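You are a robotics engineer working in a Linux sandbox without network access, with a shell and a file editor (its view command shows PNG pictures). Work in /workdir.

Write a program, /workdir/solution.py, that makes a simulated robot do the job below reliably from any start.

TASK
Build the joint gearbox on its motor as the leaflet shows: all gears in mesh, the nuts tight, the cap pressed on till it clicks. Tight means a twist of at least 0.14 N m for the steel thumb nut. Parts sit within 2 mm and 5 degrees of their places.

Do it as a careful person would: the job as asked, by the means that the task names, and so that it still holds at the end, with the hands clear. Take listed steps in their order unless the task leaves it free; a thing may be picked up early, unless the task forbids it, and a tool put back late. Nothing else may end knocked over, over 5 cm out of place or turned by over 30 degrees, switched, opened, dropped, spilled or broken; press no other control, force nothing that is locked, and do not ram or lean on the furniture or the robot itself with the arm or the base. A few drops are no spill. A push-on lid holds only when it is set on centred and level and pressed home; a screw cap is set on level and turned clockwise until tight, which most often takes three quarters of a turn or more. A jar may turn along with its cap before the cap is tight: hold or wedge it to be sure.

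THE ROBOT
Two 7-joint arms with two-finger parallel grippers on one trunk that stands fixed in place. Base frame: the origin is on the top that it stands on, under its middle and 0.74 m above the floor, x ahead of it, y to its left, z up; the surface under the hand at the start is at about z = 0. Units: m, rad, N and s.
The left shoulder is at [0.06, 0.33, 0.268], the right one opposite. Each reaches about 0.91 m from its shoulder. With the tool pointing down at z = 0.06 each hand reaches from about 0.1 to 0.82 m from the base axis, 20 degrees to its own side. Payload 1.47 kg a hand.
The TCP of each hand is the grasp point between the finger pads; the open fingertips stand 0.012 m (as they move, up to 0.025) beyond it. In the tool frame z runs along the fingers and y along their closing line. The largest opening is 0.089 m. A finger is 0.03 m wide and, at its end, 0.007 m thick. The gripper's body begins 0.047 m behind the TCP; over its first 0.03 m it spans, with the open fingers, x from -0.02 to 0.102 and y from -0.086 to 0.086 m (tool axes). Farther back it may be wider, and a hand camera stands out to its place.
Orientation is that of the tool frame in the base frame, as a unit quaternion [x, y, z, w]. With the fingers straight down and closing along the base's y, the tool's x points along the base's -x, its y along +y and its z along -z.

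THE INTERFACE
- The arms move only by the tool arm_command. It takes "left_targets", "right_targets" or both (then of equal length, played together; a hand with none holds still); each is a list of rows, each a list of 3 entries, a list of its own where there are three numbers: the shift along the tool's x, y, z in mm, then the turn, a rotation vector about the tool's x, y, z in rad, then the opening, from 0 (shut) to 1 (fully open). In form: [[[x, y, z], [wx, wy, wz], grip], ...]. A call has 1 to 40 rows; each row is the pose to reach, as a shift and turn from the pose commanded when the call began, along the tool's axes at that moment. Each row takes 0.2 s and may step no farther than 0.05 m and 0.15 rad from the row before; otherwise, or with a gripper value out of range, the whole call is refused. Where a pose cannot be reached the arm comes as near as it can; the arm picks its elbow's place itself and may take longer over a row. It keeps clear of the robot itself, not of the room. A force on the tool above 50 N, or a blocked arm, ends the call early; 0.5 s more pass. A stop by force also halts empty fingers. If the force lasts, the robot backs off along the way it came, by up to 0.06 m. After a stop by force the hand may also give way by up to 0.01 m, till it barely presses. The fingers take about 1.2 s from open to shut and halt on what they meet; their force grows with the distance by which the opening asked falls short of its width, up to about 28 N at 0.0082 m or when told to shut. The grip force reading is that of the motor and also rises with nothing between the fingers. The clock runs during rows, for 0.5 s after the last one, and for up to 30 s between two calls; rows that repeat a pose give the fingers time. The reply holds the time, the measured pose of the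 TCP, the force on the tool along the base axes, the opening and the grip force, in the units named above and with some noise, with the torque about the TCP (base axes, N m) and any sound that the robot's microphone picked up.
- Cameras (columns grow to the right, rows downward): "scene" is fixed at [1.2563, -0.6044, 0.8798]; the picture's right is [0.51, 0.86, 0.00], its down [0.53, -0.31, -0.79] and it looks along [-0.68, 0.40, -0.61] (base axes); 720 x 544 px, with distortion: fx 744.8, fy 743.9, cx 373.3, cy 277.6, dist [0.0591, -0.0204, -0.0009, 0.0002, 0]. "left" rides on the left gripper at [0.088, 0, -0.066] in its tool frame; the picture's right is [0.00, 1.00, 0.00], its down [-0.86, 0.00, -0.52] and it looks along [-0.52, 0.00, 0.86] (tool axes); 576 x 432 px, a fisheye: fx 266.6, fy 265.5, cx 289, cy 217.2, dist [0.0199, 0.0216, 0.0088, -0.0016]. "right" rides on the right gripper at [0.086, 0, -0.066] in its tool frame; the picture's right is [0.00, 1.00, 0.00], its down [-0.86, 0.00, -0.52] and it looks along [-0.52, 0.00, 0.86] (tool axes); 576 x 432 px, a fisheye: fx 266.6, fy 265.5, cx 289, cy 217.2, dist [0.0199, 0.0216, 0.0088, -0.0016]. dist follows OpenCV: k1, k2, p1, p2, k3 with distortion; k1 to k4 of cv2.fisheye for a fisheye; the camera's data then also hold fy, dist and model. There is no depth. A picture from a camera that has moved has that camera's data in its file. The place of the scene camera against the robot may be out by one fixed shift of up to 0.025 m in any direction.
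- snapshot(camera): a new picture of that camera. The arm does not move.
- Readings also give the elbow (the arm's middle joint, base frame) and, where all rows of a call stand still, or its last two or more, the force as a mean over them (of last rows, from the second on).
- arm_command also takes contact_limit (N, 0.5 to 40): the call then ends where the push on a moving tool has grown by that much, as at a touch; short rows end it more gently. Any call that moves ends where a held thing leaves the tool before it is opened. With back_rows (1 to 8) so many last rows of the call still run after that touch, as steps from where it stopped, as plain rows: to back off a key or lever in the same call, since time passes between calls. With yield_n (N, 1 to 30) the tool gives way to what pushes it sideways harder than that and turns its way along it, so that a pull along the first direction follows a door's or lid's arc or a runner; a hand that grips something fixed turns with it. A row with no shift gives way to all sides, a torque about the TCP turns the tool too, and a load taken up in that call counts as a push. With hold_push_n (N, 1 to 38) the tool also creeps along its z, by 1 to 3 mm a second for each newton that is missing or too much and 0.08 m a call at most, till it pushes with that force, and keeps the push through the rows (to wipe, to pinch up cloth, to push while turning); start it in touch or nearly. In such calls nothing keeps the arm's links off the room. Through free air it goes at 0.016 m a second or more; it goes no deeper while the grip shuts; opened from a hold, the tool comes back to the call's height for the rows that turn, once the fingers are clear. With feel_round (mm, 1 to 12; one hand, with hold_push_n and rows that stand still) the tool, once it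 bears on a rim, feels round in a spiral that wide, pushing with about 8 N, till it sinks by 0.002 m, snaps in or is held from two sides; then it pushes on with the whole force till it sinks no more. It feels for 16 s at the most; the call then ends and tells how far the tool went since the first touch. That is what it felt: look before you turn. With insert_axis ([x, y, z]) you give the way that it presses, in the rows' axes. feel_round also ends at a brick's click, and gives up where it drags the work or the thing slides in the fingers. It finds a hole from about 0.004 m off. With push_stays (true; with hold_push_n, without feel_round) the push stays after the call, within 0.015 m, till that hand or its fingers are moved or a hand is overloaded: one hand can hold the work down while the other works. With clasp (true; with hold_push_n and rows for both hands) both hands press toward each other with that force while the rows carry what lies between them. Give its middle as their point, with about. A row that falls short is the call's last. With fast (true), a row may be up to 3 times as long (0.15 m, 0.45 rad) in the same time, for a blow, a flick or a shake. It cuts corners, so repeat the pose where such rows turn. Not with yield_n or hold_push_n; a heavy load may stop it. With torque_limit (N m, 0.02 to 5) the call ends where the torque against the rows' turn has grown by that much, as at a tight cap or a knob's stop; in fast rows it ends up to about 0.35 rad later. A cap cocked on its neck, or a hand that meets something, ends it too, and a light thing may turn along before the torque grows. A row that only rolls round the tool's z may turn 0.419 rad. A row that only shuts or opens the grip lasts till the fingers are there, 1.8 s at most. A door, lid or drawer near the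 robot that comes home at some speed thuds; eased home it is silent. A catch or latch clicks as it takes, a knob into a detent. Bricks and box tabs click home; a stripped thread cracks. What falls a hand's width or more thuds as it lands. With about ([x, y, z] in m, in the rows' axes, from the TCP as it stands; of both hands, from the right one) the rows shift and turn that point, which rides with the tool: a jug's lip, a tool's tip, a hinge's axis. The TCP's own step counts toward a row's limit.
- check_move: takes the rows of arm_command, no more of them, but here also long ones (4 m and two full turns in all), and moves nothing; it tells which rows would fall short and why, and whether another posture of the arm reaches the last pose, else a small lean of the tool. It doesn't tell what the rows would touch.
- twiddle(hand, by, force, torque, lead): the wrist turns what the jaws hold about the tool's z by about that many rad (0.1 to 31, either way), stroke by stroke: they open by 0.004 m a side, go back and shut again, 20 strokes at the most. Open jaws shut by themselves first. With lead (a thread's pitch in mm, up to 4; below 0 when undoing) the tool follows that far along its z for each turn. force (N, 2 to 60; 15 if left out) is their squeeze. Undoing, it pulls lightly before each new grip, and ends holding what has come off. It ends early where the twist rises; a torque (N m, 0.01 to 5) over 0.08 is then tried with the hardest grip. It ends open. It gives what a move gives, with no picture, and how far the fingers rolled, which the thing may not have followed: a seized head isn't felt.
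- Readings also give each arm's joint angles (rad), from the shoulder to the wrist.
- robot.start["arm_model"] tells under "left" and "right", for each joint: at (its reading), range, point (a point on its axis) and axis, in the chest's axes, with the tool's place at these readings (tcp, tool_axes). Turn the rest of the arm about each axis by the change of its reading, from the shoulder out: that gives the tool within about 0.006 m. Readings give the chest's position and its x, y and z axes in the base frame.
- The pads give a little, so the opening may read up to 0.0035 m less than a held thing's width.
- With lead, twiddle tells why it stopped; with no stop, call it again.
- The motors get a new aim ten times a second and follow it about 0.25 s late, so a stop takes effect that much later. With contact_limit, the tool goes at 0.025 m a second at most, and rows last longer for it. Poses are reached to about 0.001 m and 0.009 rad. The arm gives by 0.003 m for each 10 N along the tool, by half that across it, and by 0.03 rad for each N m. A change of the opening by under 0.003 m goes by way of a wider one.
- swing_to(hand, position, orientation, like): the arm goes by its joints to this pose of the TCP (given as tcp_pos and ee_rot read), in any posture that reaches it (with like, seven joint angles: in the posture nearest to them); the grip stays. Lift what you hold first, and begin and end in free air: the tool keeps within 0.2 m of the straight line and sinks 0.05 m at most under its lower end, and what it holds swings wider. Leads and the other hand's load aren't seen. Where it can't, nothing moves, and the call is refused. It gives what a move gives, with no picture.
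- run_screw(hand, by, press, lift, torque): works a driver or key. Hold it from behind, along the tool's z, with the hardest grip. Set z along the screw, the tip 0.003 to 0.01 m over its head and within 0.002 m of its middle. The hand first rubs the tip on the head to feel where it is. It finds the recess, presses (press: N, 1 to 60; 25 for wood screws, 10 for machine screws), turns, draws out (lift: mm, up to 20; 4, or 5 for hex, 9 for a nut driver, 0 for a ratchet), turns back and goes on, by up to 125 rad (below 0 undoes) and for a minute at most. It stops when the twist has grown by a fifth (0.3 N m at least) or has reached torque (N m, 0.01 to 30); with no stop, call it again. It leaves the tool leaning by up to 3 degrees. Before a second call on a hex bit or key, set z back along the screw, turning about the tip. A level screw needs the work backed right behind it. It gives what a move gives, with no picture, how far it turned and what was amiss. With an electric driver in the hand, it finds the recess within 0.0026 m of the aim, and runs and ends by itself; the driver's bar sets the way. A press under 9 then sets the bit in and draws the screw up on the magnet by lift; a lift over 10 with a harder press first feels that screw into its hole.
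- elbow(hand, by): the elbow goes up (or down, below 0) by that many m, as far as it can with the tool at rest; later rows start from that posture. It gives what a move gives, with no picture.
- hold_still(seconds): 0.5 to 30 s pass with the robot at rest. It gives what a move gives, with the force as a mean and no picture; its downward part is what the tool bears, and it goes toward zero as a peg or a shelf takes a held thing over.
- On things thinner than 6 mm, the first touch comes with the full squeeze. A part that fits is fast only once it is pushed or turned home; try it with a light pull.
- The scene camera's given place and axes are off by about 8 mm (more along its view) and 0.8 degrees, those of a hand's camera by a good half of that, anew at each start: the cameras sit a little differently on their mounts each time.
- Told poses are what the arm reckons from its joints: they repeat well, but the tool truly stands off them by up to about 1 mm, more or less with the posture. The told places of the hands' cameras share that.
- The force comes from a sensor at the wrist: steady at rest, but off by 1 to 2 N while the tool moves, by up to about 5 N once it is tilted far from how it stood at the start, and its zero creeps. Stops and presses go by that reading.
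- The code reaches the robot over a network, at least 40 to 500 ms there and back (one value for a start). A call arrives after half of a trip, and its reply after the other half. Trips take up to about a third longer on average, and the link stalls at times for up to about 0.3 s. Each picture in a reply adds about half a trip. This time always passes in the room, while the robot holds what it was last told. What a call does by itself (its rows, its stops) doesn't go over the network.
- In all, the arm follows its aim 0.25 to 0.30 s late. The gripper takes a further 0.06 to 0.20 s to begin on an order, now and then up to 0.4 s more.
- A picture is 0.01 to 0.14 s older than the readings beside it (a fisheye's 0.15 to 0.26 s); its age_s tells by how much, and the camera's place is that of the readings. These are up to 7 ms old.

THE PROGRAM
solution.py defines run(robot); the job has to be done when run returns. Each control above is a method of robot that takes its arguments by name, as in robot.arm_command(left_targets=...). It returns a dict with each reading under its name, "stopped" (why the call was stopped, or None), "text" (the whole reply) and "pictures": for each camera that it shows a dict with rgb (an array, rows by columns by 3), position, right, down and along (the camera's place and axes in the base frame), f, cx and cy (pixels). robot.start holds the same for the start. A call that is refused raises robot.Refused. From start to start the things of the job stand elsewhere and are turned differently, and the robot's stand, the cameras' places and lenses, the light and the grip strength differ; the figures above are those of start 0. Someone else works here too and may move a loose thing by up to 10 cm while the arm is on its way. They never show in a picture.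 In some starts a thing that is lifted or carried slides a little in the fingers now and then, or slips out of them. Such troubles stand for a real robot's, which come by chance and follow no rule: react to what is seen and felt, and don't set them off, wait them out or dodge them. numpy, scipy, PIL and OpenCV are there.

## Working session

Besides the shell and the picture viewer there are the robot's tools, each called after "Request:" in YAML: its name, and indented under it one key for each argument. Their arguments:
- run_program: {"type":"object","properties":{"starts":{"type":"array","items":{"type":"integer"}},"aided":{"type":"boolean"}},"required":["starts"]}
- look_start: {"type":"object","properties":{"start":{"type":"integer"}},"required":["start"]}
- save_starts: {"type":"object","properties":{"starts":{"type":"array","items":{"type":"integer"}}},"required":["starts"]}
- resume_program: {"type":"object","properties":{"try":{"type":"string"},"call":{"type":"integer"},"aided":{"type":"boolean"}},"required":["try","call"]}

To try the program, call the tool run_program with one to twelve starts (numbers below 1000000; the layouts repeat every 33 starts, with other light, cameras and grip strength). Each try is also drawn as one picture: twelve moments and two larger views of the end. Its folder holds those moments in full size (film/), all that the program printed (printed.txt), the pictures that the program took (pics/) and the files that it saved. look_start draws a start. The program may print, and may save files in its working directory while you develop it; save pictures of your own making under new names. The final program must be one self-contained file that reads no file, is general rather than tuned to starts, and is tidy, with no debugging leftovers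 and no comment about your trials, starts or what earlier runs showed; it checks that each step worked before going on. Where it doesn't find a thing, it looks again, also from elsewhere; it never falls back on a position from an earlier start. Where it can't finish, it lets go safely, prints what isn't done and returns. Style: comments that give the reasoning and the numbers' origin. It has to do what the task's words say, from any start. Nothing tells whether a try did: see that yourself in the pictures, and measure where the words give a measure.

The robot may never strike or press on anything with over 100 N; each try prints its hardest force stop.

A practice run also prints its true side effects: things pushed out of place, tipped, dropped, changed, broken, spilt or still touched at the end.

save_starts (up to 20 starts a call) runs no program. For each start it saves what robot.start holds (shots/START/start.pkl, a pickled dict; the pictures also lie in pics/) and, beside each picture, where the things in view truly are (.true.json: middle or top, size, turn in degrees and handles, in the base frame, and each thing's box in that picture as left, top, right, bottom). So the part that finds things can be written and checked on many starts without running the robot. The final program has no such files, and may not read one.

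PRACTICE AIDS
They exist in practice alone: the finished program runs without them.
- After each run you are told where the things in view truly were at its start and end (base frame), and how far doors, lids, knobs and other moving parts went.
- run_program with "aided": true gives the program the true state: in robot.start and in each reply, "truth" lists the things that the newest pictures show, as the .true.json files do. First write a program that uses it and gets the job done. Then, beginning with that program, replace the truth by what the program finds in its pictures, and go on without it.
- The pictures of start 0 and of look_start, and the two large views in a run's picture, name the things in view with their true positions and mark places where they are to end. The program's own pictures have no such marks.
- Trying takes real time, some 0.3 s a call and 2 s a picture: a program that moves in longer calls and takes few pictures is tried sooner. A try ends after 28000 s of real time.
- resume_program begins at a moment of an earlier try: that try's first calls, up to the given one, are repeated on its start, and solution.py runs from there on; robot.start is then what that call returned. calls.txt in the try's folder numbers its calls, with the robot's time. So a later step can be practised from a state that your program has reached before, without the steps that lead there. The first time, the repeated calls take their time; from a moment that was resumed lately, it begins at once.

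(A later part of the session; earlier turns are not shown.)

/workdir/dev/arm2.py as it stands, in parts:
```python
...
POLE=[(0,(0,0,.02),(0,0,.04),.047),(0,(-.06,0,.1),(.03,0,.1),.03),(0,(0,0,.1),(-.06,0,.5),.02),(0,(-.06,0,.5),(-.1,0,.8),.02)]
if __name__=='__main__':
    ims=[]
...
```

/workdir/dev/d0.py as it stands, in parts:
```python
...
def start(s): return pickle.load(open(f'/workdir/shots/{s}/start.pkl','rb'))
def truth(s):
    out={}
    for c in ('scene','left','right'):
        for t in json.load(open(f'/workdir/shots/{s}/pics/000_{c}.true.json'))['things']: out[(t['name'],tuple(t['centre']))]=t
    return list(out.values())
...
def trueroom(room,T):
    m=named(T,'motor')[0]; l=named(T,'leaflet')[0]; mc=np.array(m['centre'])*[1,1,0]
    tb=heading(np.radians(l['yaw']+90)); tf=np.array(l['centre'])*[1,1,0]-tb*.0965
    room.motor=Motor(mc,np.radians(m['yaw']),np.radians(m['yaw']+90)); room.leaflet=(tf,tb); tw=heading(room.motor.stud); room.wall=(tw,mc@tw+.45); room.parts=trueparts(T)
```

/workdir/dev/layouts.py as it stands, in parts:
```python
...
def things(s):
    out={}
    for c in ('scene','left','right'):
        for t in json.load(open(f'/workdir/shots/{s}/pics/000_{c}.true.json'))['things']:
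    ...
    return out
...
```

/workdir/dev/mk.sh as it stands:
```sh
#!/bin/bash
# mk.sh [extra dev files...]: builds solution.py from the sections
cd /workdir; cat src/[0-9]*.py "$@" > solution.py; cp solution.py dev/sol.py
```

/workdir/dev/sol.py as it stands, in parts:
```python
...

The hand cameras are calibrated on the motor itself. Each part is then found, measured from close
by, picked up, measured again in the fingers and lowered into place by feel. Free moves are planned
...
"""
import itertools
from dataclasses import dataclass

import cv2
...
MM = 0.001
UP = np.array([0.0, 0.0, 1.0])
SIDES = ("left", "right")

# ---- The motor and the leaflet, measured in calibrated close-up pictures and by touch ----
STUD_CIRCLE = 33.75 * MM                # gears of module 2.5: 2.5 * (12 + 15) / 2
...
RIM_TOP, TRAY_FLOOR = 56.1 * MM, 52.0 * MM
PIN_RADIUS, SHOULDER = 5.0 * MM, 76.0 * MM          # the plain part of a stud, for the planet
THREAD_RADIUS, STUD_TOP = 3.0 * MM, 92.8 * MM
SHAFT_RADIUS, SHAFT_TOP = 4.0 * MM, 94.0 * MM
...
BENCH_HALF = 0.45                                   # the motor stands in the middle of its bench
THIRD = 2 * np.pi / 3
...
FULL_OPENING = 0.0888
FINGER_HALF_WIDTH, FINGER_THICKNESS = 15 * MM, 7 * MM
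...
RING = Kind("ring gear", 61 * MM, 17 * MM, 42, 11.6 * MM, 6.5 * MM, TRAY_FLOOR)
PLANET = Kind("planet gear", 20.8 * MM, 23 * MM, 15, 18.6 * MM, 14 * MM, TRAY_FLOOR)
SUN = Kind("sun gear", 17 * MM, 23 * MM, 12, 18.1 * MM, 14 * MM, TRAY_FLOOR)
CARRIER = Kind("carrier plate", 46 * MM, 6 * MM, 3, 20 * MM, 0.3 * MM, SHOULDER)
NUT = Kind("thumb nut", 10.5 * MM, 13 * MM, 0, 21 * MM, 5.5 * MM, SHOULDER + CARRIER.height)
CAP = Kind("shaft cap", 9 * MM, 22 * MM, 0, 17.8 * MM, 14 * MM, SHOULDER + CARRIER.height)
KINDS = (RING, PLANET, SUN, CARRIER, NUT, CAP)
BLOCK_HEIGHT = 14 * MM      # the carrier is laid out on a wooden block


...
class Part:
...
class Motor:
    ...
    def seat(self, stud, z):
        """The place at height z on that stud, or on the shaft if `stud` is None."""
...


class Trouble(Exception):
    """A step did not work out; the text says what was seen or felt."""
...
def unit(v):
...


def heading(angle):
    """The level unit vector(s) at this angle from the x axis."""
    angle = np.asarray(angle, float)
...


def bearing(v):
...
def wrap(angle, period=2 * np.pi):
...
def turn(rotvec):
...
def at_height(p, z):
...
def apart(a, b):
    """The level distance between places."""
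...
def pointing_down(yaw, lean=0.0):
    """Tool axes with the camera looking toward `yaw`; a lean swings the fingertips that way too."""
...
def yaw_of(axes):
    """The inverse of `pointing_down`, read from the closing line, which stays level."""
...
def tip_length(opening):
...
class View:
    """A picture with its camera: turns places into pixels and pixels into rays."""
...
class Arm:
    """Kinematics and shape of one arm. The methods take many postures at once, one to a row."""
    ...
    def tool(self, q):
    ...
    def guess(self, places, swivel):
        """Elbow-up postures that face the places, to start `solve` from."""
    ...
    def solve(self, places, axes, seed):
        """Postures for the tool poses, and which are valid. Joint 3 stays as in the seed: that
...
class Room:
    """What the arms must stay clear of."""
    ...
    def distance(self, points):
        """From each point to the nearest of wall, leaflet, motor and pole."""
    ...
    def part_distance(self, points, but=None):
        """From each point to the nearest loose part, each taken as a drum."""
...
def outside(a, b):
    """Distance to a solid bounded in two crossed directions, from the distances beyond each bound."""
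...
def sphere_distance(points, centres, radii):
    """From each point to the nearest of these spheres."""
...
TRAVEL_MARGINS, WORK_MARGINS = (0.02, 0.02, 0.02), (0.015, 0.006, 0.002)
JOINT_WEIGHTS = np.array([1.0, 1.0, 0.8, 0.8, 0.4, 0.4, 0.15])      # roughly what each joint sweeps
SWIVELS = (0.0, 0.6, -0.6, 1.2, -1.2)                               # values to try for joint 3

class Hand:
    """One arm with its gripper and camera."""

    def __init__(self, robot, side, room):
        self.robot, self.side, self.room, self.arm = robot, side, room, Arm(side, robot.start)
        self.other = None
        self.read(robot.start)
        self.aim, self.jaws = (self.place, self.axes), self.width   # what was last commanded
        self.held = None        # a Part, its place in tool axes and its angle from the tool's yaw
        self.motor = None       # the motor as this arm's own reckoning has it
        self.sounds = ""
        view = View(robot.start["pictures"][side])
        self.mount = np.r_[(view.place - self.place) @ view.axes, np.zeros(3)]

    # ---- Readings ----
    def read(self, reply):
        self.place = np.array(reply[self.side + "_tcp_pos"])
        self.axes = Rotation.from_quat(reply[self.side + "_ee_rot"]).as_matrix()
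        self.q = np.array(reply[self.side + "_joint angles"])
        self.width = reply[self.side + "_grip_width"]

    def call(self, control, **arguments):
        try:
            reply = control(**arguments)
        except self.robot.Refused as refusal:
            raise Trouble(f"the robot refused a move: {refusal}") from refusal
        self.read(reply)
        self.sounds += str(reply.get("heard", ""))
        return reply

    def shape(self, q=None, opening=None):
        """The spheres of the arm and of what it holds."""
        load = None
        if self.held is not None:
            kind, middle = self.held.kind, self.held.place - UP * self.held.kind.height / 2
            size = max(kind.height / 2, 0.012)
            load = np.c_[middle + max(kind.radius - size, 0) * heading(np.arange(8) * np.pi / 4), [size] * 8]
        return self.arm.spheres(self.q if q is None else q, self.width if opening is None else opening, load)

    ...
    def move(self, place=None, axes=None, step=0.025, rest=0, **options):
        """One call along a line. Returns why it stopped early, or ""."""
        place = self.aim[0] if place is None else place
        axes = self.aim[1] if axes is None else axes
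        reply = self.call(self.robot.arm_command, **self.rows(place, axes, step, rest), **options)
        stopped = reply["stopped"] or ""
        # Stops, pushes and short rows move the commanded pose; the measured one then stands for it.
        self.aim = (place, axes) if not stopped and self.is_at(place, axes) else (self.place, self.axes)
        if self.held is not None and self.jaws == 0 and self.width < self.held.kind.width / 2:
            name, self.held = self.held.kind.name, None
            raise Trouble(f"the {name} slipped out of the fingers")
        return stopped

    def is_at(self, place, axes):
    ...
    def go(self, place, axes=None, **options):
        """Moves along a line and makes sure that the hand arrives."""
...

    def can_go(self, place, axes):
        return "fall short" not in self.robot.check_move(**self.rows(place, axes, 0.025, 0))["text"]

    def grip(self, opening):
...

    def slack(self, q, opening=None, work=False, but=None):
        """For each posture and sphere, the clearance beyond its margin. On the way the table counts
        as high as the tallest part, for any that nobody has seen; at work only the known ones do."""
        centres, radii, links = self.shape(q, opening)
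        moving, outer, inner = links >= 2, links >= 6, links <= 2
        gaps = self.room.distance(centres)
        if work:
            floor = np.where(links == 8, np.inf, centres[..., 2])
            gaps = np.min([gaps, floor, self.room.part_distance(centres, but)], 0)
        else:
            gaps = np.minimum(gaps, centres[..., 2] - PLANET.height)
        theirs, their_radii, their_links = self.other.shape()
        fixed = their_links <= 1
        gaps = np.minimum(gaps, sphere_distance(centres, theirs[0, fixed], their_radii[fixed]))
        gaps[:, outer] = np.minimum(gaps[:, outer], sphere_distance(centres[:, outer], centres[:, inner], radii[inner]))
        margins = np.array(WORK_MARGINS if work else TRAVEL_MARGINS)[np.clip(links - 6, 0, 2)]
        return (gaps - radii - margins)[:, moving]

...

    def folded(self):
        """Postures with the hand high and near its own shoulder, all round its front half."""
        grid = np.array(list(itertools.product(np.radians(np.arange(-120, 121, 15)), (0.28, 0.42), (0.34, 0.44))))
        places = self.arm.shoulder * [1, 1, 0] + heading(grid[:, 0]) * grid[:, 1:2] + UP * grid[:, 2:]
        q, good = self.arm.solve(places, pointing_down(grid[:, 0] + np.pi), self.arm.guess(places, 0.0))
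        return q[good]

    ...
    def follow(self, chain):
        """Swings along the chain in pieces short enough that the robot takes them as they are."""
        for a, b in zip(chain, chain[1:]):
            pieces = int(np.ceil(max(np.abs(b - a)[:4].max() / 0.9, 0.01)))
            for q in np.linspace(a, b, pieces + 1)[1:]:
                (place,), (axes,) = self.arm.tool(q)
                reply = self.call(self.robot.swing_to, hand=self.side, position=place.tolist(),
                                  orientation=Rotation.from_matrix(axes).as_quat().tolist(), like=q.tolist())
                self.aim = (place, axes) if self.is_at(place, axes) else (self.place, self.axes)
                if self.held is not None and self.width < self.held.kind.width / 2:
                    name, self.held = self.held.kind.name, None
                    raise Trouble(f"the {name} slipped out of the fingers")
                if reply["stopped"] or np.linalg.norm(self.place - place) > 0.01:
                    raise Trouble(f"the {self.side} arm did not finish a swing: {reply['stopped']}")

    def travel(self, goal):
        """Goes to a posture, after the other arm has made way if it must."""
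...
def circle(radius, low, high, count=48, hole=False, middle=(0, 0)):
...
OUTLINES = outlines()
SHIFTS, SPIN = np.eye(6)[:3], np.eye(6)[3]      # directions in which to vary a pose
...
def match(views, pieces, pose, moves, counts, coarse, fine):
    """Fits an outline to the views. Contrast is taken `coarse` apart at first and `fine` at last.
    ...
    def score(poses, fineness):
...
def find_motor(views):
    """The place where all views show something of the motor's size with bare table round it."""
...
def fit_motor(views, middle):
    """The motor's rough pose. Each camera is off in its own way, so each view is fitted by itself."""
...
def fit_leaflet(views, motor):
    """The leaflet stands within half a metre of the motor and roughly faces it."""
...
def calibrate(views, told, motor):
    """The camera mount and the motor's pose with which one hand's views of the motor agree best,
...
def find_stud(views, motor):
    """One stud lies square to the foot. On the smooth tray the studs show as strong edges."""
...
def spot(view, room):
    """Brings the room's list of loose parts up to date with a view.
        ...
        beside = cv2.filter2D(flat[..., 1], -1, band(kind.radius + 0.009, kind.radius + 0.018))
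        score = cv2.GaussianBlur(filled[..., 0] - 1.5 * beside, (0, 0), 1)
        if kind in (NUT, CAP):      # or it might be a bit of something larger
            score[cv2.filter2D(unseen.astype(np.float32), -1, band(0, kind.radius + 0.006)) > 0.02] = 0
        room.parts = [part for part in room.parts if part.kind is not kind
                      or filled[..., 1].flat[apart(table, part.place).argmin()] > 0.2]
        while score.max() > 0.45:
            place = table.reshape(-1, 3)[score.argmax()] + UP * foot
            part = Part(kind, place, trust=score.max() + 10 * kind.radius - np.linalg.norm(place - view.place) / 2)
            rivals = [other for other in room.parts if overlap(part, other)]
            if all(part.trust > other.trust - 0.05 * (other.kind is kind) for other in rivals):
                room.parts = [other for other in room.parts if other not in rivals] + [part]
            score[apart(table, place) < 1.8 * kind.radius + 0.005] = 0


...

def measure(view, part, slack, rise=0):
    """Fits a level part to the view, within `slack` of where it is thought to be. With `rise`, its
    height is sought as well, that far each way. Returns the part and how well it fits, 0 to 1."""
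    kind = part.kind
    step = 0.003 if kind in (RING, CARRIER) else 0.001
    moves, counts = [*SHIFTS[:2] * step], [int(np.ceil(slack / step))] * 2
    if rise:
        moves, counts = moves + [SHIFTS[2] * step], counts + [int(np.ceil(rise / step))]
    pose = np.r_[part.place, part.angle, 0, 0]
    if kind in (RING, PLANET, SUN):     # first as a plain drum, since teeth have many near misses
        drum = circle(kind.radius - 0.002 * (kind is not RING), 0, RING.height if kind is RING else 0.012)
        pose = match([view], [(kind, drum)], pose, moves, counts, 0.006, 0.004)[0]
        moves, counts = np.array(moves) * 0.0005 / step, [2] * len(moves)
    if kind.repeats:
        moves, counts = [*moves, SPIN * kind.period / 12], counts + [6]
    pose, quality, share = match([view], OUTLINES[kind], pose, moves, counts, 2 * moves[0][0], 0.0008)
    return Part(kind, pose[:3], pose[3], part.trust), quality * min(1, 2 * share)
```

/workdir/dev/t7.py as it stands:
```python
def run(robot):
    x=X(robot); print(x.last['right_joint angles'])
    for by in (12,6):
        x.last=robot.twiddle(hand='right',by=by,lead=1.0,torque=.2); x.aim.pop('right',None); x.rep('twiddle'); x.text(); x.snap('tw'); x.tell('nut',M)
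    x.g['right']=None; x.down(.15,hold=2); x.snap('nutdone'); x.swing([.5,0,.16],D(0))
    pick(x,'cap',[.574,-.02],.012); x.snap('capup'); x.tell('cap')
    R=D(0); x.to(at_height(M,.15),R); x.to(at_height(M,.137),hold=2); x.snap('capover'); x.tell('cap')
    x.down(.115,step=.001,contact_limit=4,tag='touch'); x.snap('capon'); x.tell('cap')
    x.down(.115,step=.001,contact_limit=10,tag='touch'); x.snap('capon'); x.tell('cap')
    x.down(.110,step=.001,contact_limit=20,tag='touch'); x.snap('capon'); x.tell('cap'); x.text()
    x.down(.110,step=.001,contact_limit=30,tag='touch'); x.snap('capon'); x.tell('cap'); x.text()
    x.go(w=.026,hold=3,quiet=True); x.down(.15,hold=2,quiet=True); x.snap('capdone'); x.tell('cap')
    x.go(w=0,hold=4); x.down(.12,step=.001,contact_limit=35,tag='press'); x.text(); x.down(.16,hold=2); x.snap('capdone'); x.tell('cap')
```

```bash
cd /workdir && python - <<'EOF'
s=open('src/40_hand.py').read()

# one slip check, used by both kinds of move
s=s.replace('''        self.sounds += str(reply.get("heard", ""))
        return reply
''','''        self.sounds += str(reply.get("heard", ""))
        if self.held is not None and self.jaws == 0 and self.width < self.held.kind.width / 2:
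            name, self.held, self.aim = self.held.kind.name, None, (self.place, self.axes)
            raise Trouble(f"the {name} slipped out of the fingers")
        return reply
''')
s=s.replace('''        if self.held is not None and self.jaws == 0 and self.width < self.held.kind.width / 2:
            name, self.held = self.held.kind.name, None
            raise Trouble(f"the {name} slipped out of the fingers")
        return stopped
''','''        return stopped
''')
s=s.replace('''                if self.held is not None and self.width < self.held.kind.width / 2:
                    name, self.held = self.held.kind.name, None
                    raise Trouble(f"the {name} slipped out of the fingers")
''','')
s=s.replace('''    def can_go(''','''    def lower(self, place, axes, gap, limit):
        """Comes straight down to a pose, by feel over the last `gap`. The joints stick a little, so
        what the hand misses by on the way down is taken off the aim. Returns how high it stopped."""
        self.go(place + UP * gap, axes)
        miss = (self.place - self.aim[0]) * [1, 1, 0]
        self.move(place - miss, self.aim[1] @ self.axes.T @ axes, step=0.002, contact_limit=limit)
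        return self.place[2] - place[2]

    def can_go(''')
a=s.index('    def slack('); b=s.index('    def folded(')
s=s[:a]+'''    def slack(self, q, work=False, but=None):
        """For each posture and sphere, the clearance beyond its margin. On the way the table counts
        as high as the tallest part, for any that nobody has seen; at work only the known ones do,
        `but` for the part or the motor that the fingers are meant to touch."""
        centres, radii, links = self.shape(q)
        outer, inner = links >= 6, links <= 2
        gaps = self.room.distance(centres)
        if work:
            floor = np.where(links == 8, np.inf, centres[..., 2])
            gaps = np.min([gaps, floor, self.room.part_distance(centres, but)], 0)
            if but is self.room.motor:
                gaps[:, links == 8] = np.inf
        else:
            gaps = np.minimum(gaps, centres[..., 2] - PLANET.height)
        theirs, their_radii, their_links = self.other.shape()
        fixed = their_links <= 1
        gaps = np.minimum(gaps, sphere_distance(centres, theirs[0, fixed], their_radii[fixed]))
        own = sphere_distance(centres[:, outer], centres[:, inner], radii[inner])
        gaps[:, outer] = np.minimum(gaps[:, outer], own)
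        margins = np.array(WORK_MARGINS if work else TRAVEL_MARGINS)[np.clip(links - 6, 0, 2)]
        return (gaps - radii - margins)[:, links >= 2]

    def reach(self, places, axes, rise=0.0, but=None, extra=0.0):
        """The best of several tool poses, or None. The hand must be free to come straight down to
        it from `rise` above. Costs: the caller's `extra`, a swung elbow, a long way, a tight spot
        and a wrist near its stop."""
        for swivels in (SWIVELS[:1], SWIVELS[1:]):
            index = np.tile(np.arange(len(places)), len(swivels))
            seed = self.arm.guess(places[index], np.repeat(swivels, len(places)))
            upper, good = self.arm.solve(places[index] + UP * rise, axes[index], seed)
            index, upper = index[good], upper[good]
            if not len(index):
                continue
            lower, good = self.arm.solve(places[index], axes[index], upper)
            slack = np.minimum(self.slack(lower, True, but).min(1), self.slack(upper, True).min(1))
            cost = (np.broadcast_to(extra, len(places))[index] + np.abs(upper[:, 2])
                    + 0.5 * np.linalg.norm((upper - self.q) * JOINT_WEIGHTS, axis=1)
                    + 40 * np.maximum(0.015 - slack, 0) + np.maximum(np.abs(upper[:, 6]) - 2.5, 0))
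            cost[~good | (slack < 0) | (np.abs(lower - upper).max(1) > 1.0)] = np.inf
            if np.isfinite(cost.min()):
                best = cost.argmin()
                return Reach(self, cost[best], index[best], places[index[best]], axes[index[best]], upper[best])
        return None

'''+s[b:]
s=s.replace('''class Hand:''','''Reach = namedtuple("Reach", "hand cost index place axes posture")     # the posture is above the place


class Hand:''')
s=s.replace('''    def shape(self, q=None, opening=None):''','''    def shape(self, q=None):''')
s=s.replace("self.width if opening is None else opening, load)","max(self.width, self.jaws), load)")
s=s.replace('''        view = View(robot.start["pictures"][side])
        self.mount = np.r_[(view.place - self.place) @ view.axes, np.zeros(3)]
''','''        view = View(robot.start["pictures"][side])
        self.mount = self.told_mount = np.r_[(view.place - self.place) @ view.axes, np.zeros(3)]
''')
open('src/40_hand.py','w').write(s)
s=open('src/10_head.py').read()
s=s.replace("import itertools\n","import itertools\nfrom collections import namedtuple\n")
open('src/10_head.py','w').write(s)

s=open('src/50_vision.py').read()
a=s.index('def measure(')
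s=s[:a]+'''def measure(view, part, slack):
    """Fits a part that lies on the table to the view, within `slack` of where it is thought to be.
    Returns the part and how well it fits, from 0 to 1."""
    kind, pose = part.kind, np.r_[part.place, part.angle, 0, 0]
    step = 0.003 if kind in (RING, CARRIER) else 0.001
    moves, counts = [*SHIFTS[:2] * step], [int(np.ceil(slack / step))] * 2
    if kind in (RING, PLANET, SUN):     # first as a plain drum, since teeth have many near misses
        drum = circle(kind.radius, 0, RING.height) if kind is RING else circle(kind.radius - 0.002, 0, TEETH)
        pose = match([view], [(kind, drum)], pose, moves, counts, 0.006, 0.004)[0]
        step, moves, counts = 0.0007, [*SHIFTS[:2] * 0.0007], [3, 3]
    if kind.repeats:
        moves, counts = moves + [SPIN * kind.period / 12], counts + [6]
    pose, quality, share = match([view], OUTLINES[kind], pose, moves, counts, 2 * step, 0.0008)
    return Part(kind, pose[:3], pose[3], part.trust), quality * min(1, 2 * share)


def inspect(view, kind, seat):
    """Fits a part that is on its stud or in the tray, at its seat or up to 42 mm above it, as high
    as it could hang. Its bore is filled now, and left out. Returns it and how well it fits."""
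    pieces = OUTLINES[kind][:-1] if kind in (PLANET, SUN, NUT) else OUTLINES[kind]
    moves, counts = [SHIFTS[2] * 0.001], [22]
    if kind.repeats:
        moves, counts = moves + [SPIN * kind.period / (60 if kind is CARRIER else 12)], counts + [30 if kind is CARRIER else 6]
    pose = match([view], pieces, np.r_[seat + UP * 0.02, 0, 0, 0], moves, counts, 0.002, 0.0008)[0]
    height = pose[2]
    moves = [*SHIFTS[:2] * 0.0005] + moves[1:]
    pose, quality, _ = match([view], pieces, pose, moves, [1] * len(moves), 0.001, 0.0008)
    return Part(kind, at_height(pose, height), pose[3]), quality


'''
s=s.replace('''            part = Part(kind, place, trust=score.max() + 10 * kind.radius - np.linalg.norm(place - view.place) / 2)
''','''            part = Part(kind, place, trust=score.max() + 10 * kind.radius - np.linalg.norm(place - view.place) / 2)
            if kind is CARRIER:     # how it is turned decides from where it can be grasped
                part = measure(view, part, 0.009)[0]
''')
open('src/50_vision.py','w').write(s)
s=open('src/10_head.py').read()
s=s.replace('''BLOCK_HEIGHT = 14 * MM      # the carrier is laid out on a wooden block
''','''COUNTS = {RING: 1, PLANET: 3, SUN: 1, CARRIER: 1, NUT: 3, CAP: 1}      # in the leaflet's order
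TEETH = 12 * MM             # the height of a planet's or the sun's teeth; the hub is above them
RING_BORE = 50.5 * MM       # the radius at the tips of the ring's teeth
BLOCK_HEIGHT = 14 * MM      # the carrier is laid out on a wooden block
''')
open('src/10_head.py','w').write(s)
EOF
cat > src/60_job.py <<'EOF'
# ============================================== The job ==============================================

HOVER = 0.075               # over a grasp: the whole part shows, at about 0.7 mm a pixel
OVER_MOTOR = 0.122          # the height of a carried part's foot before it is lowered
LEANS = (0.0, -0.35, -0.7, -1.0)    # for what lies out of upright reach; below 0 the camera is on top
NUT_TORQUE = 0.2            # the task asks for 0.14 at least


def grasps(part, lean):
    """Places and axes of the tool from which the fingers close on the part."""
    kind = part.kind
    if kind is RING:            # across its wall, with the inner pad on two teeth
        spokes = np.repeat(part.angle + np.arange(0, 42, 2) * kind.period, 2)
        yaws, spots = spokes + np.resize([0.5, -0.5], 42) * np.pi, part.place + 0.055 * heading(spokes)
    elif kind is CARRIER:       # across an arm, clear of the block under it
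        spokes = np.repeat(part.angle + np.arange(3) * THIRD, 2)
        yaws, spots = spokes + np.resize([0, np.pi], 6), part.place + 0.031 * heading(spokes)
    else:                       # a planet off the pads' middle, so that the fingers fit inside the ring
        yaws = np.arange(24) * np.pi / 12
        spots = part.place + heading(yaws) * (0.006 if kind is PLANET and not lean else 0)
    # Leaning fingers hold near their lower corner.
    axes, corner = pointing_down(yaws, lean), FINGER_HALF_WIDTH * np.sign(lean)
    places = spots - axes @ [corner * 2 / 3, 0, tip_length(kind.width)]
    places[:, 2] = part.place[2] + kind.tips - (axes @ [corner, 0, tip_length(kind.width)])[:, 2]
    return places, axes


def best_of(reaches):
    return min((reach for reach in reaches if reach), key=lambda reach: reach.cost, default=None)


class Job:
    def __init__(self, robot):
        self.robot, self.room = robot, Room()
        self.hands = [Hand(robot, side, self.room) for side in SIDES]
        self.hands[0].other, self.hands[1].other = self.hands[::-1]
        self.built = []         # (kind, its stud or None) of what is on the motor
        self.ring_angle = 0.0
        self.misses = []        # parts that turned out not to be there, or could not be grasped

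    # ---- Getting to know the place ----

    def size_up(self):
        """Finds the motor and the leaflet roughly, without moving."""
        pictures = self.robot.start["pictures"]
        for _ in range(3):
            views = [self.hands[0].view(pictures["scene"], own=False)]
            views += [hand.view(pictures[hand.side]) for hand in self.hands]
            motor, quality = fit_motor(views, find_motor(views))
            if quality > 0.35 and self.set_room(views, motor, doubt=0.02):
                return
            pictures = {name: self.robot.snapshot(camera=name)["pictures"][name] for name in pictures}
        raise Trouble("the motor and the leaflet were not found")

    def set_room(self, views, motor, doubt):
        """The bench ends at a wall behind the leaflet."""
        leaflet, toward, quality = fit_leaflet(views, motor)
        if quality > 0.12:
            self.room.motor, self.room.leaflet, self.room.doubt = motor, leaflet, doubt
            self.room.wall = (toward, motor.middle @ toward + BENCH_HALF)
        return quality > 0.12

    def look_from(self, hands, place, yaw):
        """A view from about that pose; nearer to the arm or turned a little if it has to be."""
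        shifts, turns = (a.ravel() for a in np.meshgrid([0, 0.04, 0.08], [0, 0.35, -0.35]))
        reach = best_of(hand.reach(place + np.outer(shifts, unit(at_height(hand.arm.shoulder - place, 0))),
                                   pointing_down(yaw + turns), extra=30 * shifts + np.abs(turns)) for hand in hands)
        if reach is None:
            return None
        reach.hand.travel(reach.posture)
        return reach.hand.look()

    def learn(self, hand):
        """Calibrates a hand's camera on the bare motor. Turning over one spot shows where the tool's
        axis is in the picture; two heights give its direction. The high views also show the parts."""
        hand.grip(FULL_OPENING)
        first = bearing(self.room.motor.middle - hand.arm.shoulder) + np.pi
        rounds = []
        for height, way in ((0.15, 1), (0.28, -1)):
            views = [self.look_from([hand], self.room.motor.middle + UP * height, first + way * step * THIRD)
                     for step in (-1, 0, 1)]
            rounds.append([view for view in views if view])
            if len(rounds[0]) < 2:
                raise Trouble(f"the {hand.side} hand can't get over the motor")
            mount, motor, miss = calibrate(sum(rounds, []), hand.told_mount, self.room.motor)
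            note("calibrated", hand.side, (mount - hand.told_mount) / MM, motor.middle / MM, np.degrees(motor.square), miss)
            if miss > 0.8:
                raise Trouble(f"the {hand.side} camera's views of the motor don't agree")
            hand.mount = mount
        motor.stud = find_stud(rounds[0], motor) if hand.other.motor is None else hand.other.motor.stud
        motor.stud += wrap(motor.square - motor.stud, np.pi / 2)
        hand.motor = motor
        self.set_room(sum(rounds, []), motor, doubt=0.004)
        for view in rounds[1]:
            spot(view, self.room)

    def candidates(self, kind):
        """What has been sighted of a kind, the likeliest first."""
        def worth(part):
            misses = sum(miss.kind is kind and apart(miss.place, part.place) < 0.02 for miss in self.misses)
            return part.trust - 10 * kind.radius - 0.4 * misses

        return sorted((part for part in self.room.parts if part.kind is kind and worth(part) > 0), key=worth)[::-1]

    def search(self, kind):
        """Looks over the bench from one place after another, till a part of that kind shows."""
        for radius, count, twist in ((0.0, 3, 1.0), (0.22, 8, 0.0), (0.30, 8, np.pi)):
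            for angle in np.arange(count) * 2 * np.pi / count:
                if self.candidates(kind):
                    return self.candidates(kind)[0]
                view = self.look_from(self.hands, self.room.motor.middle + radius * heading(angle) + UP * 0.25, angle + twist)
                if view:
                    spot(view, self.room)
        raise Trouble(f"no {kind.name} was found")

    # ---- Picking up ----

    def plan_grasp(self, part, hands, leans=LEANS):
        """The best way to grasp a part, upright if there is one, and the lean that it takes."""
        for lean in leans:
            reach = best_of(hand.reach(*grasps(part, lean), HOVER, part) for hand in hands)
            if reach:
                return reach, lean
        self.misses.append(part)
        raise Trouble(f"neither hand can get at the {part.kind.name}")

    def approach(self, kind):
        """Brings a hand over a part and measures it from there. Things get moved, so only that look counts."""
        for hand in self.hands:
            hand.jaws = kind.width + 0.014
        for _ in range(6):
            part = self.search(kind)
            reach, lean = self.plan_grasp(part, self.hands)
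            hand = reach.hand
            hand.travel(reach.posture)
            hand.grip(kind.width + 0.014)
            view = hand.look()
            spot(view, self.room)
            near = [seen for seen in self.room.parts if seen.kind is kind and apart(seen.place, part.place) < 0.025]
            if not near:
                note("gone", kind.name, part.place)
                continue
            part, quality = measure(view, near[0], 0.009)
            note("measured", hand.side, kind.name, part.place / MM, np.degrees(part.angle), quality, "lean", lean)
            if quality < 0.33:
                self.misses.append(part)
                continue
            self.room.parts[self.room.parts.index(near[0])] = part
            places, axes = grasps(part, lean)
            close = (apart(places, hand.place) < 0.03) & (np.abs(wrap(yaw_of(axes) - yaw_of(hand.axes))) < 0.3)
            reach = close.any() and hand.reach(places[close], axes[close], HOVER, part)
            if reach and hand.can_go(reach.place, reach.axes):
                return part, reach, lean
        raise Trouble(f"no {kind.name} could be measured")

    def fetch(self, kind):
        """Picks up a part of that kind with upright fingers, and returns the hand."""
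        for _ in range(3):
            part, reach, lean = self.approach(kind)
            hand = reach.hand
            hand.go(reach.place + UP * (HOVER - 0.02), reach.axes)
            if hand.lower(reach.place, reach.axes, 0.03, limit=6) > 0.002:
                raise Trouble(f"the fingers met something beside the {kind.name}")
            hand.grip(0.0)
            note("grip", kind.name, hand.width / MM, (hand.place - reach.place) / MM)
            if abs(hand.width - kind.width) > 0.0025:
                hand.grip(kind.width + 0.014)
                raise Trouble(f"what the fingers closed on was not as wide as a {kind.name}")
            # Closing has pushed the part to the middle between the pads.
            place = (part.place - hand.place) @ hand.axes
            place[1] = ((part.place - reach.place) @ reach.axes)[1]
            hand.held = Part(kind, place, part.angle - yaw_of(reach.axes if kind in (RING, CARRIER) else hand.axes))
            self.room.parts.remove(part)
            hand.go(reach.place + UP * HOVER, step=0.012)
            if not lean:
                return hand
            self.put_down(hand, lean)
        raise Trouble(f"the {kind.name} could not be brought into upright reach")

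    def put_down(self, hand, lean=0.0):
        """Sets the held part on a free spot where this hand can take it with upright fingers."""
        held, room = hand.held, self.room
        grid = np.array(list(itertools.product(np.arange(-0.3, 0.31, 0.03), repeat=2)))
        spots = room.motor.middle + np.c_[grid, np.zeros(len(grid))] @ turn(UP * room.motor.square).T
        free = np.minimum(room.distance(spots + UP * 0.01), room.part_distance(spots)) - held.kind.radius
        worth = np.minimum(free, 0.06) * 10 - np.abs(apart(spots, hand.arm.shoulder) - 0.45) - apart(spots, hand.place) / 4
        spots = spots[np.argsort(-worth)[:6]]
        yaws = yaw_of(hand.axes) + np.arange(8) * np.pi / 4
        axes = np.tile(pointing_down(yaws, lean), (len(spots), 1, 1))
        spots = np.repeat(spots, len(yaws), 0)
        reach = hand.reach(spots - axes @ held.place, axes, HOVER, extra=np.arange(len(spots)) // len(yaws) * 0.1)
        if reach is None:
            raise Trouble(f"there is no free spot for the {held.kind.name}")
        hand.travel(reach.posture)
        hand.lower(reach.place - UP * 0.001, reach.axes, 0.025, limit=4)
        room.parts.append(Part(held.kind, at_height(hand.place + hand.axes @ held.place, 0),
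                               held.angle + yaw_of(hand.axes), trust=2 + 10 * held.kind.radius))
        self.let_go(hand, HOVER)

    @staticmethod
    def let_go(hand, rise):
        """Opens just enough to be free, as room is short on the motor, and rises."""
        hand.held = None
        hand.grip(hand.width + 0.005)
        hand.go(hand.aim[0] + UP * rise, step=0.012)

    # ---- Building ----

    def finger_room(self, motor, places, axes, opening):
        """For each tool pose on the motor, the least distance from the fingers to what stands there."""
        soles = np.array([(x, side * (opening / 2 + out), tip_length(opening) - back)
                          for x in np.linspace(-1, 1, 7) * FINGER_HALF_WIDTH for side in (-1, 1)
                          for out, back in ((0, 0), (FINGER_THICKNESS, 0), (0.013, 0.012), (0.023, 0.031))])
        points = places[:, None] + soles @ axes.transpose(0, 2, 1)
        drums = [(None, SHAFT_RADIUS, SHAFT_TOP)]
        drums += [(stud, *size) for stud in range(3) for size in ((PIN_RADIUS, SHOULDER), (THREAD_RADIUS, STUD_TOP))]
        drums += [(stud, kind.width / 2, kind.home + kind.height) for kind, stud in self.built if stud is not None]
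        gaps = [outside(apart(points, motor.seat(stud, 0)) - radius, points[..., 2] - top) for stud, radius, top in drums]
        if self.built:
            gaps.append(outside(RING_BORE - apart(points, motor.middle), points[..., 2] - RING.home - RING.height))
        return np.min(gaps, (0, 2))

    def home_angles(self, kind, motor, stud):
        """The angles at which a part may go in. Teeth that meet have rolled equal arcs, so the
        ring's turn from a gap facing the stud sets the turn of that planet and of the sun."""
        spoke = motor.stud + (stud or 0) * THIRD
        rolled = wrap(self.ring_angle - spoke, RING.period) * RING.repeats
        first = spoke + {PLANET: rolled / PLANET.repeats, SUN: -rolled / SUN.repeats}.get(kind, 0)
        count = kind.repeats if kind in (PLANET, SUN, CARRIER) else 24
        return first + np.arange(count) * 2 * np.pi / count

    def plan_fit(self, hand):
        """The best way to bring the held part home, and the stud that it goes on."""
        held, kind = hand.held, hand.held.kind
        studs = [stud for stud in range(3) if (kind, stud) not in self.built] if COUNTS[kind] > 1 else [None]
        options = [(stud, angle) for stud in studs for angle in self.home_angles(kind, hand.motor, stud)]
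        axes = pointing_down(np.array([angle for _, angle in options]) - held.angle)
        places = np.array([hand.motor.seat(stud, kind.home) for stud, _ in options]) - axes @ held.place
        room = self.finger_room(hand.motor, places, axes, kind.width + 0.005)
        extra = np.where(room < -0.0015, np.inf, 600 * np.maximum(0.003 - room, 0))
        reach = hand.reach(places, axes, OVER_MOTOR - kind.home, self.room.motor, extra)
        if reach is None:
            raise Trouble(f"the {hand.side} hand can't bring the {kind.name} to its place")
        note("fit", kind.name, options[reach.index][0], "room", room[reach.index] / MM)
        return reach, options[reach.index][0]

    def slide_home(self, hand, reach):
        """Lowers a gear or the carrier to its seat. Where it bears on a rim, the hand feels round for
        the hole; where teeth bear on teeth, it turns the gear to and fro."""
        kind = hand.held.kind
        first_touch = RIM_TOP if kind is RING else SHAFT_TOP
        high = hand.lower(reach.place - UP * 0.0005, reach.axes, first_touch - kind.home + 0.008, limit=8)
        for _ in range(5):
            note("high", high / MM, (hand.place - reach.place) / MM)
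            if high < 0.002:
                return
            teeth = {PLANET: RING.height, SUN: TEETH}.get(kind, 0)
            if high < teeth + 0.002:
                hand.wiggle(kind.period / 2)
            else:
                hand.move(rest=1, hold_push_n=3, feel_round=4)
            hand.move(at_height(hand.aim[0], reach.place[2] - 0.0005), step=0.002, contact_limit=8)
            high = hand.place[2] - reach.place[2]
        raise Trouble(f"the {kind.name} stays {high / MM:.0f} mm above its seat")

    def screw_on(self, hand, reach):
        """Sets a nut on its stud and turns it down till it is tight. Its thread, of pitch 1 mm,
        begins 5.5 mm above its seat."""
        hand.lower(reach.place + UP * 0.005, reach.axes, 0.014, limit=3)
        hand.move(rest=3, hold_push_n=4)
        for _ in range(2):
            note("nut high", (hand.place - reach.place) / MM)
            if hand.place[2] < reach.place[2] + 0.0075:
                break
            hand.move(rest=1, hold_push_n=4, feel_round=3)
        else:
            raise Trouble("the nut did not find its stud")
        hand.held = None
        for _ in range(5):
            reply = hand.call(self.robot.twiddle, hand=hand.side, by=20, lead=1.0, torque=NUT_TORQUE)
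            hand.aim, hand.jaws = (hand.place, hand.axes), hand.width
            note("twiddle", (hand.place - reach.place) / MM, reply["stopped"], reply.get("fingers rolled"))
            if "torque asked" in (reply["stopped"] or ""):
                return
        raise Trouble("the nut did not come tight")

    def press_on(self, hand, reach):
        """Pushes the cap onto the shaft; it clicks at about 17 N, in its last millimetre."""
        hand.sounds = ""
        high = hand.lower(reach.place, reach.axes, SHAFT_TOP - CAP.home + 0.008, limit=5)
        note("cap high", high / MM)
        if high > 0.004:
            hand.move(rest=1, hold_push_n=3, feel_round=4)
        hand.move(at_height(hand.aim[0], reach.place[2] - 0.014), step=0.001, contact_limit=24)
        note("cap", (hand.place - reach.place) / MM, hand.sounds)
        if "snap" not in hand.sounds:
            raise Trouble("the cap did not click")

    def install(self, kind):
        hand = self.fetch(kind)
        note("held", kind.name, hand.held.place / MM, np.degrees(hand.held.angle))
        hand.look()
        reach, stud = self.plan_fit(hand)
        hand.travel(reach.posture)
        hand.look()
        {NUT: self.screw_on, CAP: self.press_on}.get(kind, self.slide_home)(hand, reach)
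        self.let_go(hand, 0.16 - hand.place[2])
        view = hand.look()
        part, quality = inspect(view, kind, hand.motor.seat(stud, kind.home))
        note("inspect", kind.name, (part.place - hand.motor.seat(stud, kind.home)) / MM, np.degrees(part.angle), quality)
        if kind in (RING, PLANET):
            ring, quality = inspect(view, RING, hand.motor.seat(None, RING.home))
            note("ring", np.degrees(ring.angle), quality)
            self.ring_angle = ring.angle
        self.built.append((kind, stud))

    def recover(self):
        """Gets the hands empty and clear of things."""
        for hand in self.hands:
            hand.jaws = 0.0 if hand.held else hand.width
            if hand.place[2] < 0.15:
                hand.move(at_height(hand.place, 0.16), step=0.012)
            if hand.held:
                self.put_down(hand)


def run(robot):
    job = Job(robot)
    job.size_up()
    for hand in sorted(job.hands, key=lambda hand: -hand.slack(hand.q).min()):
        job.learn(hand)
    note("parts", [(p.kind.name, (p.place[:2] / MM).round().tolist(), round(float(p.trust), 2)) for p in job.room.parts])
    for kind, count in COUNTS.items():
        for _ in range(count):
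            for attempt in range(4):
                try:
                    job.install(kind)
                    break
                except Trouble as trouble:
                    note("TROUBLE", trouble)
                    job.recover()
            else:
                return
EOF
python - <<'EOF'
s=open('/workdir/src/40_hand.py').read()
s=s.replace('''    def can_go(''','''    def wiggle(self, angle):
        """Turns the held part that far each way about its own axis and back, under a light push."""
        turns = angle * np.sin(np.linspace(0, 2 * np.pi, 25)[1:])
        self.call(self.robot.arm_command, hold_push_n=3, about=self.held.place.tolist(),
                  **{self.side + "_targets": [[[0, 0, 0], [0, 0, float(t)], 0.0] for t in turns]})
        self.aim = (self.place, self.axes)

    def can_go(''')
open('/workdir/src/40_hand.py','w').write(s)
EOF
cat > dev/fake.py <<'EOF'
"""kinematic stand-in for the robot: tests the planning only"""
import sys; from d0 import *
import sol
LOG=[]
def note(*a): LOG.append(' '.join(str(np.round(x,1)) if isinstance(x,(np.ndarray,float)) else str(x) for x in a))
sol.note=note
class Sim:
    class Refused(Exception): pass
    def __init__(s,d):
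        s.start=d; s.arm={h:Arm(h,d) for h in SIDES}; s.q={h:np.array(d[h+'_joint angles']) for h in SIDES}; s.w={h:.0888 for h in SIDES}; s.n={'swing':0,'rows':0,'look':0}; s.path=[]; s.sweep=0
    def reply(s,**k):
        o=dict(stopped=None,text='',**k)
        for h in SIDES:
            (p,),(R,)=s.arm[h].tool(s.q[h]); o.update({h+'_tcp_pos':p,h+'_ee_rot':Rotation.from_matrix(R).as_quat(),h+'_joint angles':s.q[h],h+'_grip_width':s.w[h]})
        return o
    def swing_to(s,hand,position,orientation,like):
        s.path.append((hand,s.q[hand].copy(),np.array(like),dict(s.q))); s.sweep+=np.abs(np.array(like)-s.q[hand]).max(); s.q[hand]=np.array(like); s.n['swing']+=1; return s.reply()
    def arm_command(s,left_targets=None,right_targets=None,**k):
        h,rows=('left',left_targets) if left_targets else ('right',right_targets); (p,),(R,)=s.arm[h].tool(s.q[h]); d,w,g=rows[-1]
        P=p+R@np.array(d)*MM
        if k.get('contact_limit')==24: P=p
        q,ok=s.arm[h].solve(P[None],(R@turn(w))[None],s.q[h][None])
        if not ok[0]: LOG.append(f'LINE not ok {h} {q.round(2)}')
        s.q[h]=q[0]; s.w[h]=g*FULL_OPENING if g>0 else s.kind.width; s.n['rows']+=len(rows); return s.reply(heard='snap')
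    def check_move(s,**k): return {'text':'ok'}
    def hold_still(s,seconds): return s.reply()
    def twiddle(s,**k): o=s.reply(); o['stopped']='torque asked'; return o
def trial(st):
    LOG.clear(); d=start(st); T=truth(st); r=Sim(d); tr=Room(); trueroom(tr,T)
    def look(h): r.n['look']+=1; return True
    Hand.look=look
    sol.calibrate=lambda v,t,m:(t,Motor(tr.motor.middle,tr.motor.square),0.); sol.find_stud=lambda v,m:tr.motor.stud
    sol.spot=lambda v,room:None; sol.measure=lambda v,p,s:(Part(p.kind,p.place,p.angle,p.trust),1.); sol.inspect=lambda v,k,s:(Part(k,s,.03),1.)
    def size_up(j):
        j.room.motor,j.room.leaflet,j.room.wall,j.room.doubt,j.room.parts=tr.motor,tr.leaflet,tr.wall,.02,list(tr.parts)
        for p in tr.parts: p.trust=2.
    Job.size_up=size_up
    def set_room(j,v,m,doubt): j.room.motor=m; j.room.doubt=doubt
    Job.set_room=set_room
    if not hasattr(Job,'_inst'): Job._inst=Job.install
    def inst(j,k): r.kind=k; j._inst(k); r.job=j
    Job.install=inst
    n={k:sum(p.kind is k for p in tr.parts) for k in KINDS}; sol.COUNTS.update({k:(3 if k in(PLANET,NUT) else 1) for k in KINDS})
    t0=time.time()
    try: sol.run(r)
    except Trouble as e: LOG.append(f'FATAL {e}')
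    leans=[l.split()[1:3]+l.split()[-1:] for l in LOG if l.startswith('measured') and not l.endswith('lean 0.0')]
    rooms=[l.split()[-1] for l in LOG if l.startswith('fit')]
    print(st,'seen',sum(n.values()),'built',len(r.job.built) if hasattr(r,'job') else 0,r.n,'sweep %.0f'%r.sweep,'%.0fs'%(time.time()-t0),''.join(l.split()[1][0] for l in LOG if l.startswith('measured')),leans,'minroom',min(map(float,rooms),default=None),*sorted(set(l for l in LOG if l.split()[0] in('TROUBLE','FATAL','LINE'))),flush=True)
    return r
if __name__=='__main__':
    for st in map(int,sys.argv[1:]): trial(st)
EOF
dev/mk.sh && cd dev && OMP_NUM_THREADS=1 python fake.py 0 1 2
```

```text
0 seen 10 built 10 {'swing': 54, 'rows': 618, 'look': 53} sweep 55 1s lllllllrrrr [['right', 'thumb', '-0.4']] minroom 1.4
1 seen 10 built 10 {'swing': 54, 'rows': 618, 'look': 53} sweep 53 1s llllllrrrrr [['left', 'sun', '-0.4']] minroom 2.0
2 seen 10 built 10 {'swing': 58, 'rows': 672, 'look': 54} sweep 56 2s llllllllllll [['left', 'carrier', '-0.4'], ['left', 'shaft', '-0.7']] minroom 1.8
```

```bash
cd /workdir/dev && OMP_NUM_THREADS=1 python fake.py $(seq 3 36)
```

```text
3 seen 10 built 1 {'swing': 19, 'rows': 52, 'look': 16} sweep 33 4s r [] minroom 3.1 TROUBLE no free way was found for the right arm
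4 seen 10 built 10 {'swing': 65, 'rows': 673, 'look': 54} sweep 59 2s llrllllrrrrr [['left', 'carrier', '-0.4'], ['right', 'thumb', '-0.4']] minroom 1.4
5 seen 10 built 10 {'swing': 58, 'rows': 618, 'look': 53} sweep 60 2s llllrlllrrr [['left', 'planet', '-0.4']] minroom 0.4
6 seen 10 built 2 {'swing': 23, 'rows': 116, 'look': 20} sweep 36 2s rr [] minroom 2.2 TROUBLE no free way was found for the left arm
7 seen 10 built 10 {'swing': 56, 'rows': 618, 'look': 53} sweep 51 2s lllrrrrrrrr [['right', 'thumb', '-0.7']] minroom 1.4
8 seen 10 built 10 {'swing': 57, 'rows': 619, 'look': 53} sweep 59 1s lllllllllrl [['left', 'sun', '-0.4']] minroom 1.4
9 seen 10 built 10 {'swing': 57, 'rows': 618, 'look': 53} sweep 55 2s llrllllrrrr [['right', 'thumb', '-0.4']] minroom 1.2
10 seen 10 built 10 {'swing': 57, 'rows': 618, 'look': 53} sweep 53 2s rrrllrlllll [['right', 'ring', '-0.4']] minroom 1.6
11 seen 10 built 10 {'swing': 59, 'rows': 618, 'look': 53} sweep 55 2s rrllllllrll [['left', 'sun', '-0.4']] minroom 1.6
12 seen 10 built 10 {'swing': 65, 'rows': 565, 'look': 52} sweep 61 2s lrrlllrrrr [] minroom 1.8
13 seen 10 built 10 {'swing': 58, 'rows': 673, 'look': 54} sweep 52 2s llrrrrrlrrrr [['right', 'carrier', '-0.4'], ['right', 'thumb', '-0.4']] minroom 0.0
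14 seen 10 built 10 {'swing': 62, 'rows': 564, 'look': 52} sweep 54 2s rrllrrrrrl [] minroom 1.2
15 seen 10 built 10 {'swing': 58, 'rows': 565, 'look': 52} sweep 54 2s rlrlllllll [] minroom 1.2
16 seen 10 built 10 {'swing': 55, 'rows': 564, 'look': 52} sweep 58 1s rrrrlllrrr [] minroom 1.8
17 seen 10 built 10 {'swing': 58, 'rows': 566, 'look': 52} sweep 55 1s llrllllrrr [] minroom 1.4
18 seen 10 built 8 {'swing': 47, 'rows': 509, 'look': 45} sweep 51 7s lllllllll [['left', 'thumb', '-0.4']] minroom 1.7 TROUBLE no free way was found for the left arm
19 seen 10 built 10 {'swing': 53, 'rows': 619, 'look': 53} sweep 55 1s rrllrrrrlll [['right', 'sun', '-0.4']] minroom 2.4
20 seen 10 built 10 {'swing': 53, 'rows': 564, 'look': 52} sweep 55 1s lllllrrrlr [] minroom 1.5
21 seen 10 built 10 {'swing': 56, 'rows': 618, 'look': 53} sweep 48 2s lllllllllll [['left', 'planet', '-0.4']] minroom 1.2
22 seen 10 built 10 {'swing': 59, 'rows': 673, 'look': 54} sweep 61 2s llllrrrrrrrr [['right', 'carrier', '-0.4'], ['right', 'thumb', '-0.4']] minroom 1.3
23 seen 10 built 10 {'swing': 63, 'rows': 673, 'look': 54} sweep 62 2s lllrrrrrrlll [['right', 'planet', '-0.4'], ['left', 'shaft', '-0.4']] minroom 1.4
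24 seen 10 built 10 {'swing': 61, 'rows': 673, 'look': 54} sweep 60 2s llrlllllllrr [['left', 'carrier', '-0.4'], ['left', 'thumb', '-0.7']] minroom 1.6
25 seen 10 built 10 {'swing': 61, 'rows': 618, 'look': 53} sweep 54 2s rrlrrllllll [['right', 'planet', '-0.7']] minroom 1.5
26 seen 10 built 3 {'swing': 32, 'rows': 213, 'look': 25} sweep 38 5s llrr [['right', 'planet', '-0.4']] minroom 1.4 FATAL no free way was found for the right arm TROUBLE no free way was found for the right arm
27 seen 10 built 10 {'swing': 51, 'rows': 564, 'look': 52} sweep 59 1s lrrrllllrr [] minroom 0.6
28 seen 10 built 10 {'swing': 72, 'rows': 672, 'look': 54} sweep 60 4s lrlllllrrrll [['left', 'planet', '-0.4'], ['left', 'shaft', '-0.4']] minroom 1.4
29 seen 10 built 10 {'swing': 65, 'rows': 726, 'look': 55} sweep 65 2s llrrrrrrlllll [['right', 'carrier', '-0.4'], ['left', 'thumb', '-0.4'], ['left', 'shaft', '-0.7']] minroom 0.0
30 seen 10 built 10 {'swing': 53, 'rows': 672, 'look': 54} sweep 53 2s rrrlllllllll [['right', 'planet', '-0.4'], ['left', 'shaft', '-0.7']] minroom 0.7
31 seen 10 built 10 {'swing': 62, 'rows': 726, 'look': 55} sweep 61 2s llllllrrrrrrr [['right', 'thumb', '-0.4'], ['right', 'thumb', '-0.4'], ['right', 'shaft', '-0.4']] minroom 1.6
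32 seen 10 built 10 {'swing': 55, 'rows': 618, 'look': 53} sweep 56 2s lllllllllrr [['left', 'thumb', '-0.7']] minroom 2.0
33 seen 10 built 10 {'swing': 54, 'rows': 618, 'look': 53} sweep 55 1s lllllllrrrr [['right', 'thumb', '-0.4']] minroom 1.4
34 seen 10 built 10 {'swing': 54, 'rows': 618, 'look': 53} sweep 53 2s llllllrrrrr [['left', 'sun', '-0.4']] minroom 2.0
35 seen 10 built 10 {'swing': 54, 'rows': 673, 'look': 54} sweep 52 2s llllllllllll [['left', 'carrier', '-0.4'], ['left', 'shaft', '-0.7']] minroom 1.8
36 seen 10 built 1 {'swing': 19, 'rows': 52, 'look': 16} sweep 32 4s r [] minroom 3.1 TROUBLE no free way was found for the right arm
```

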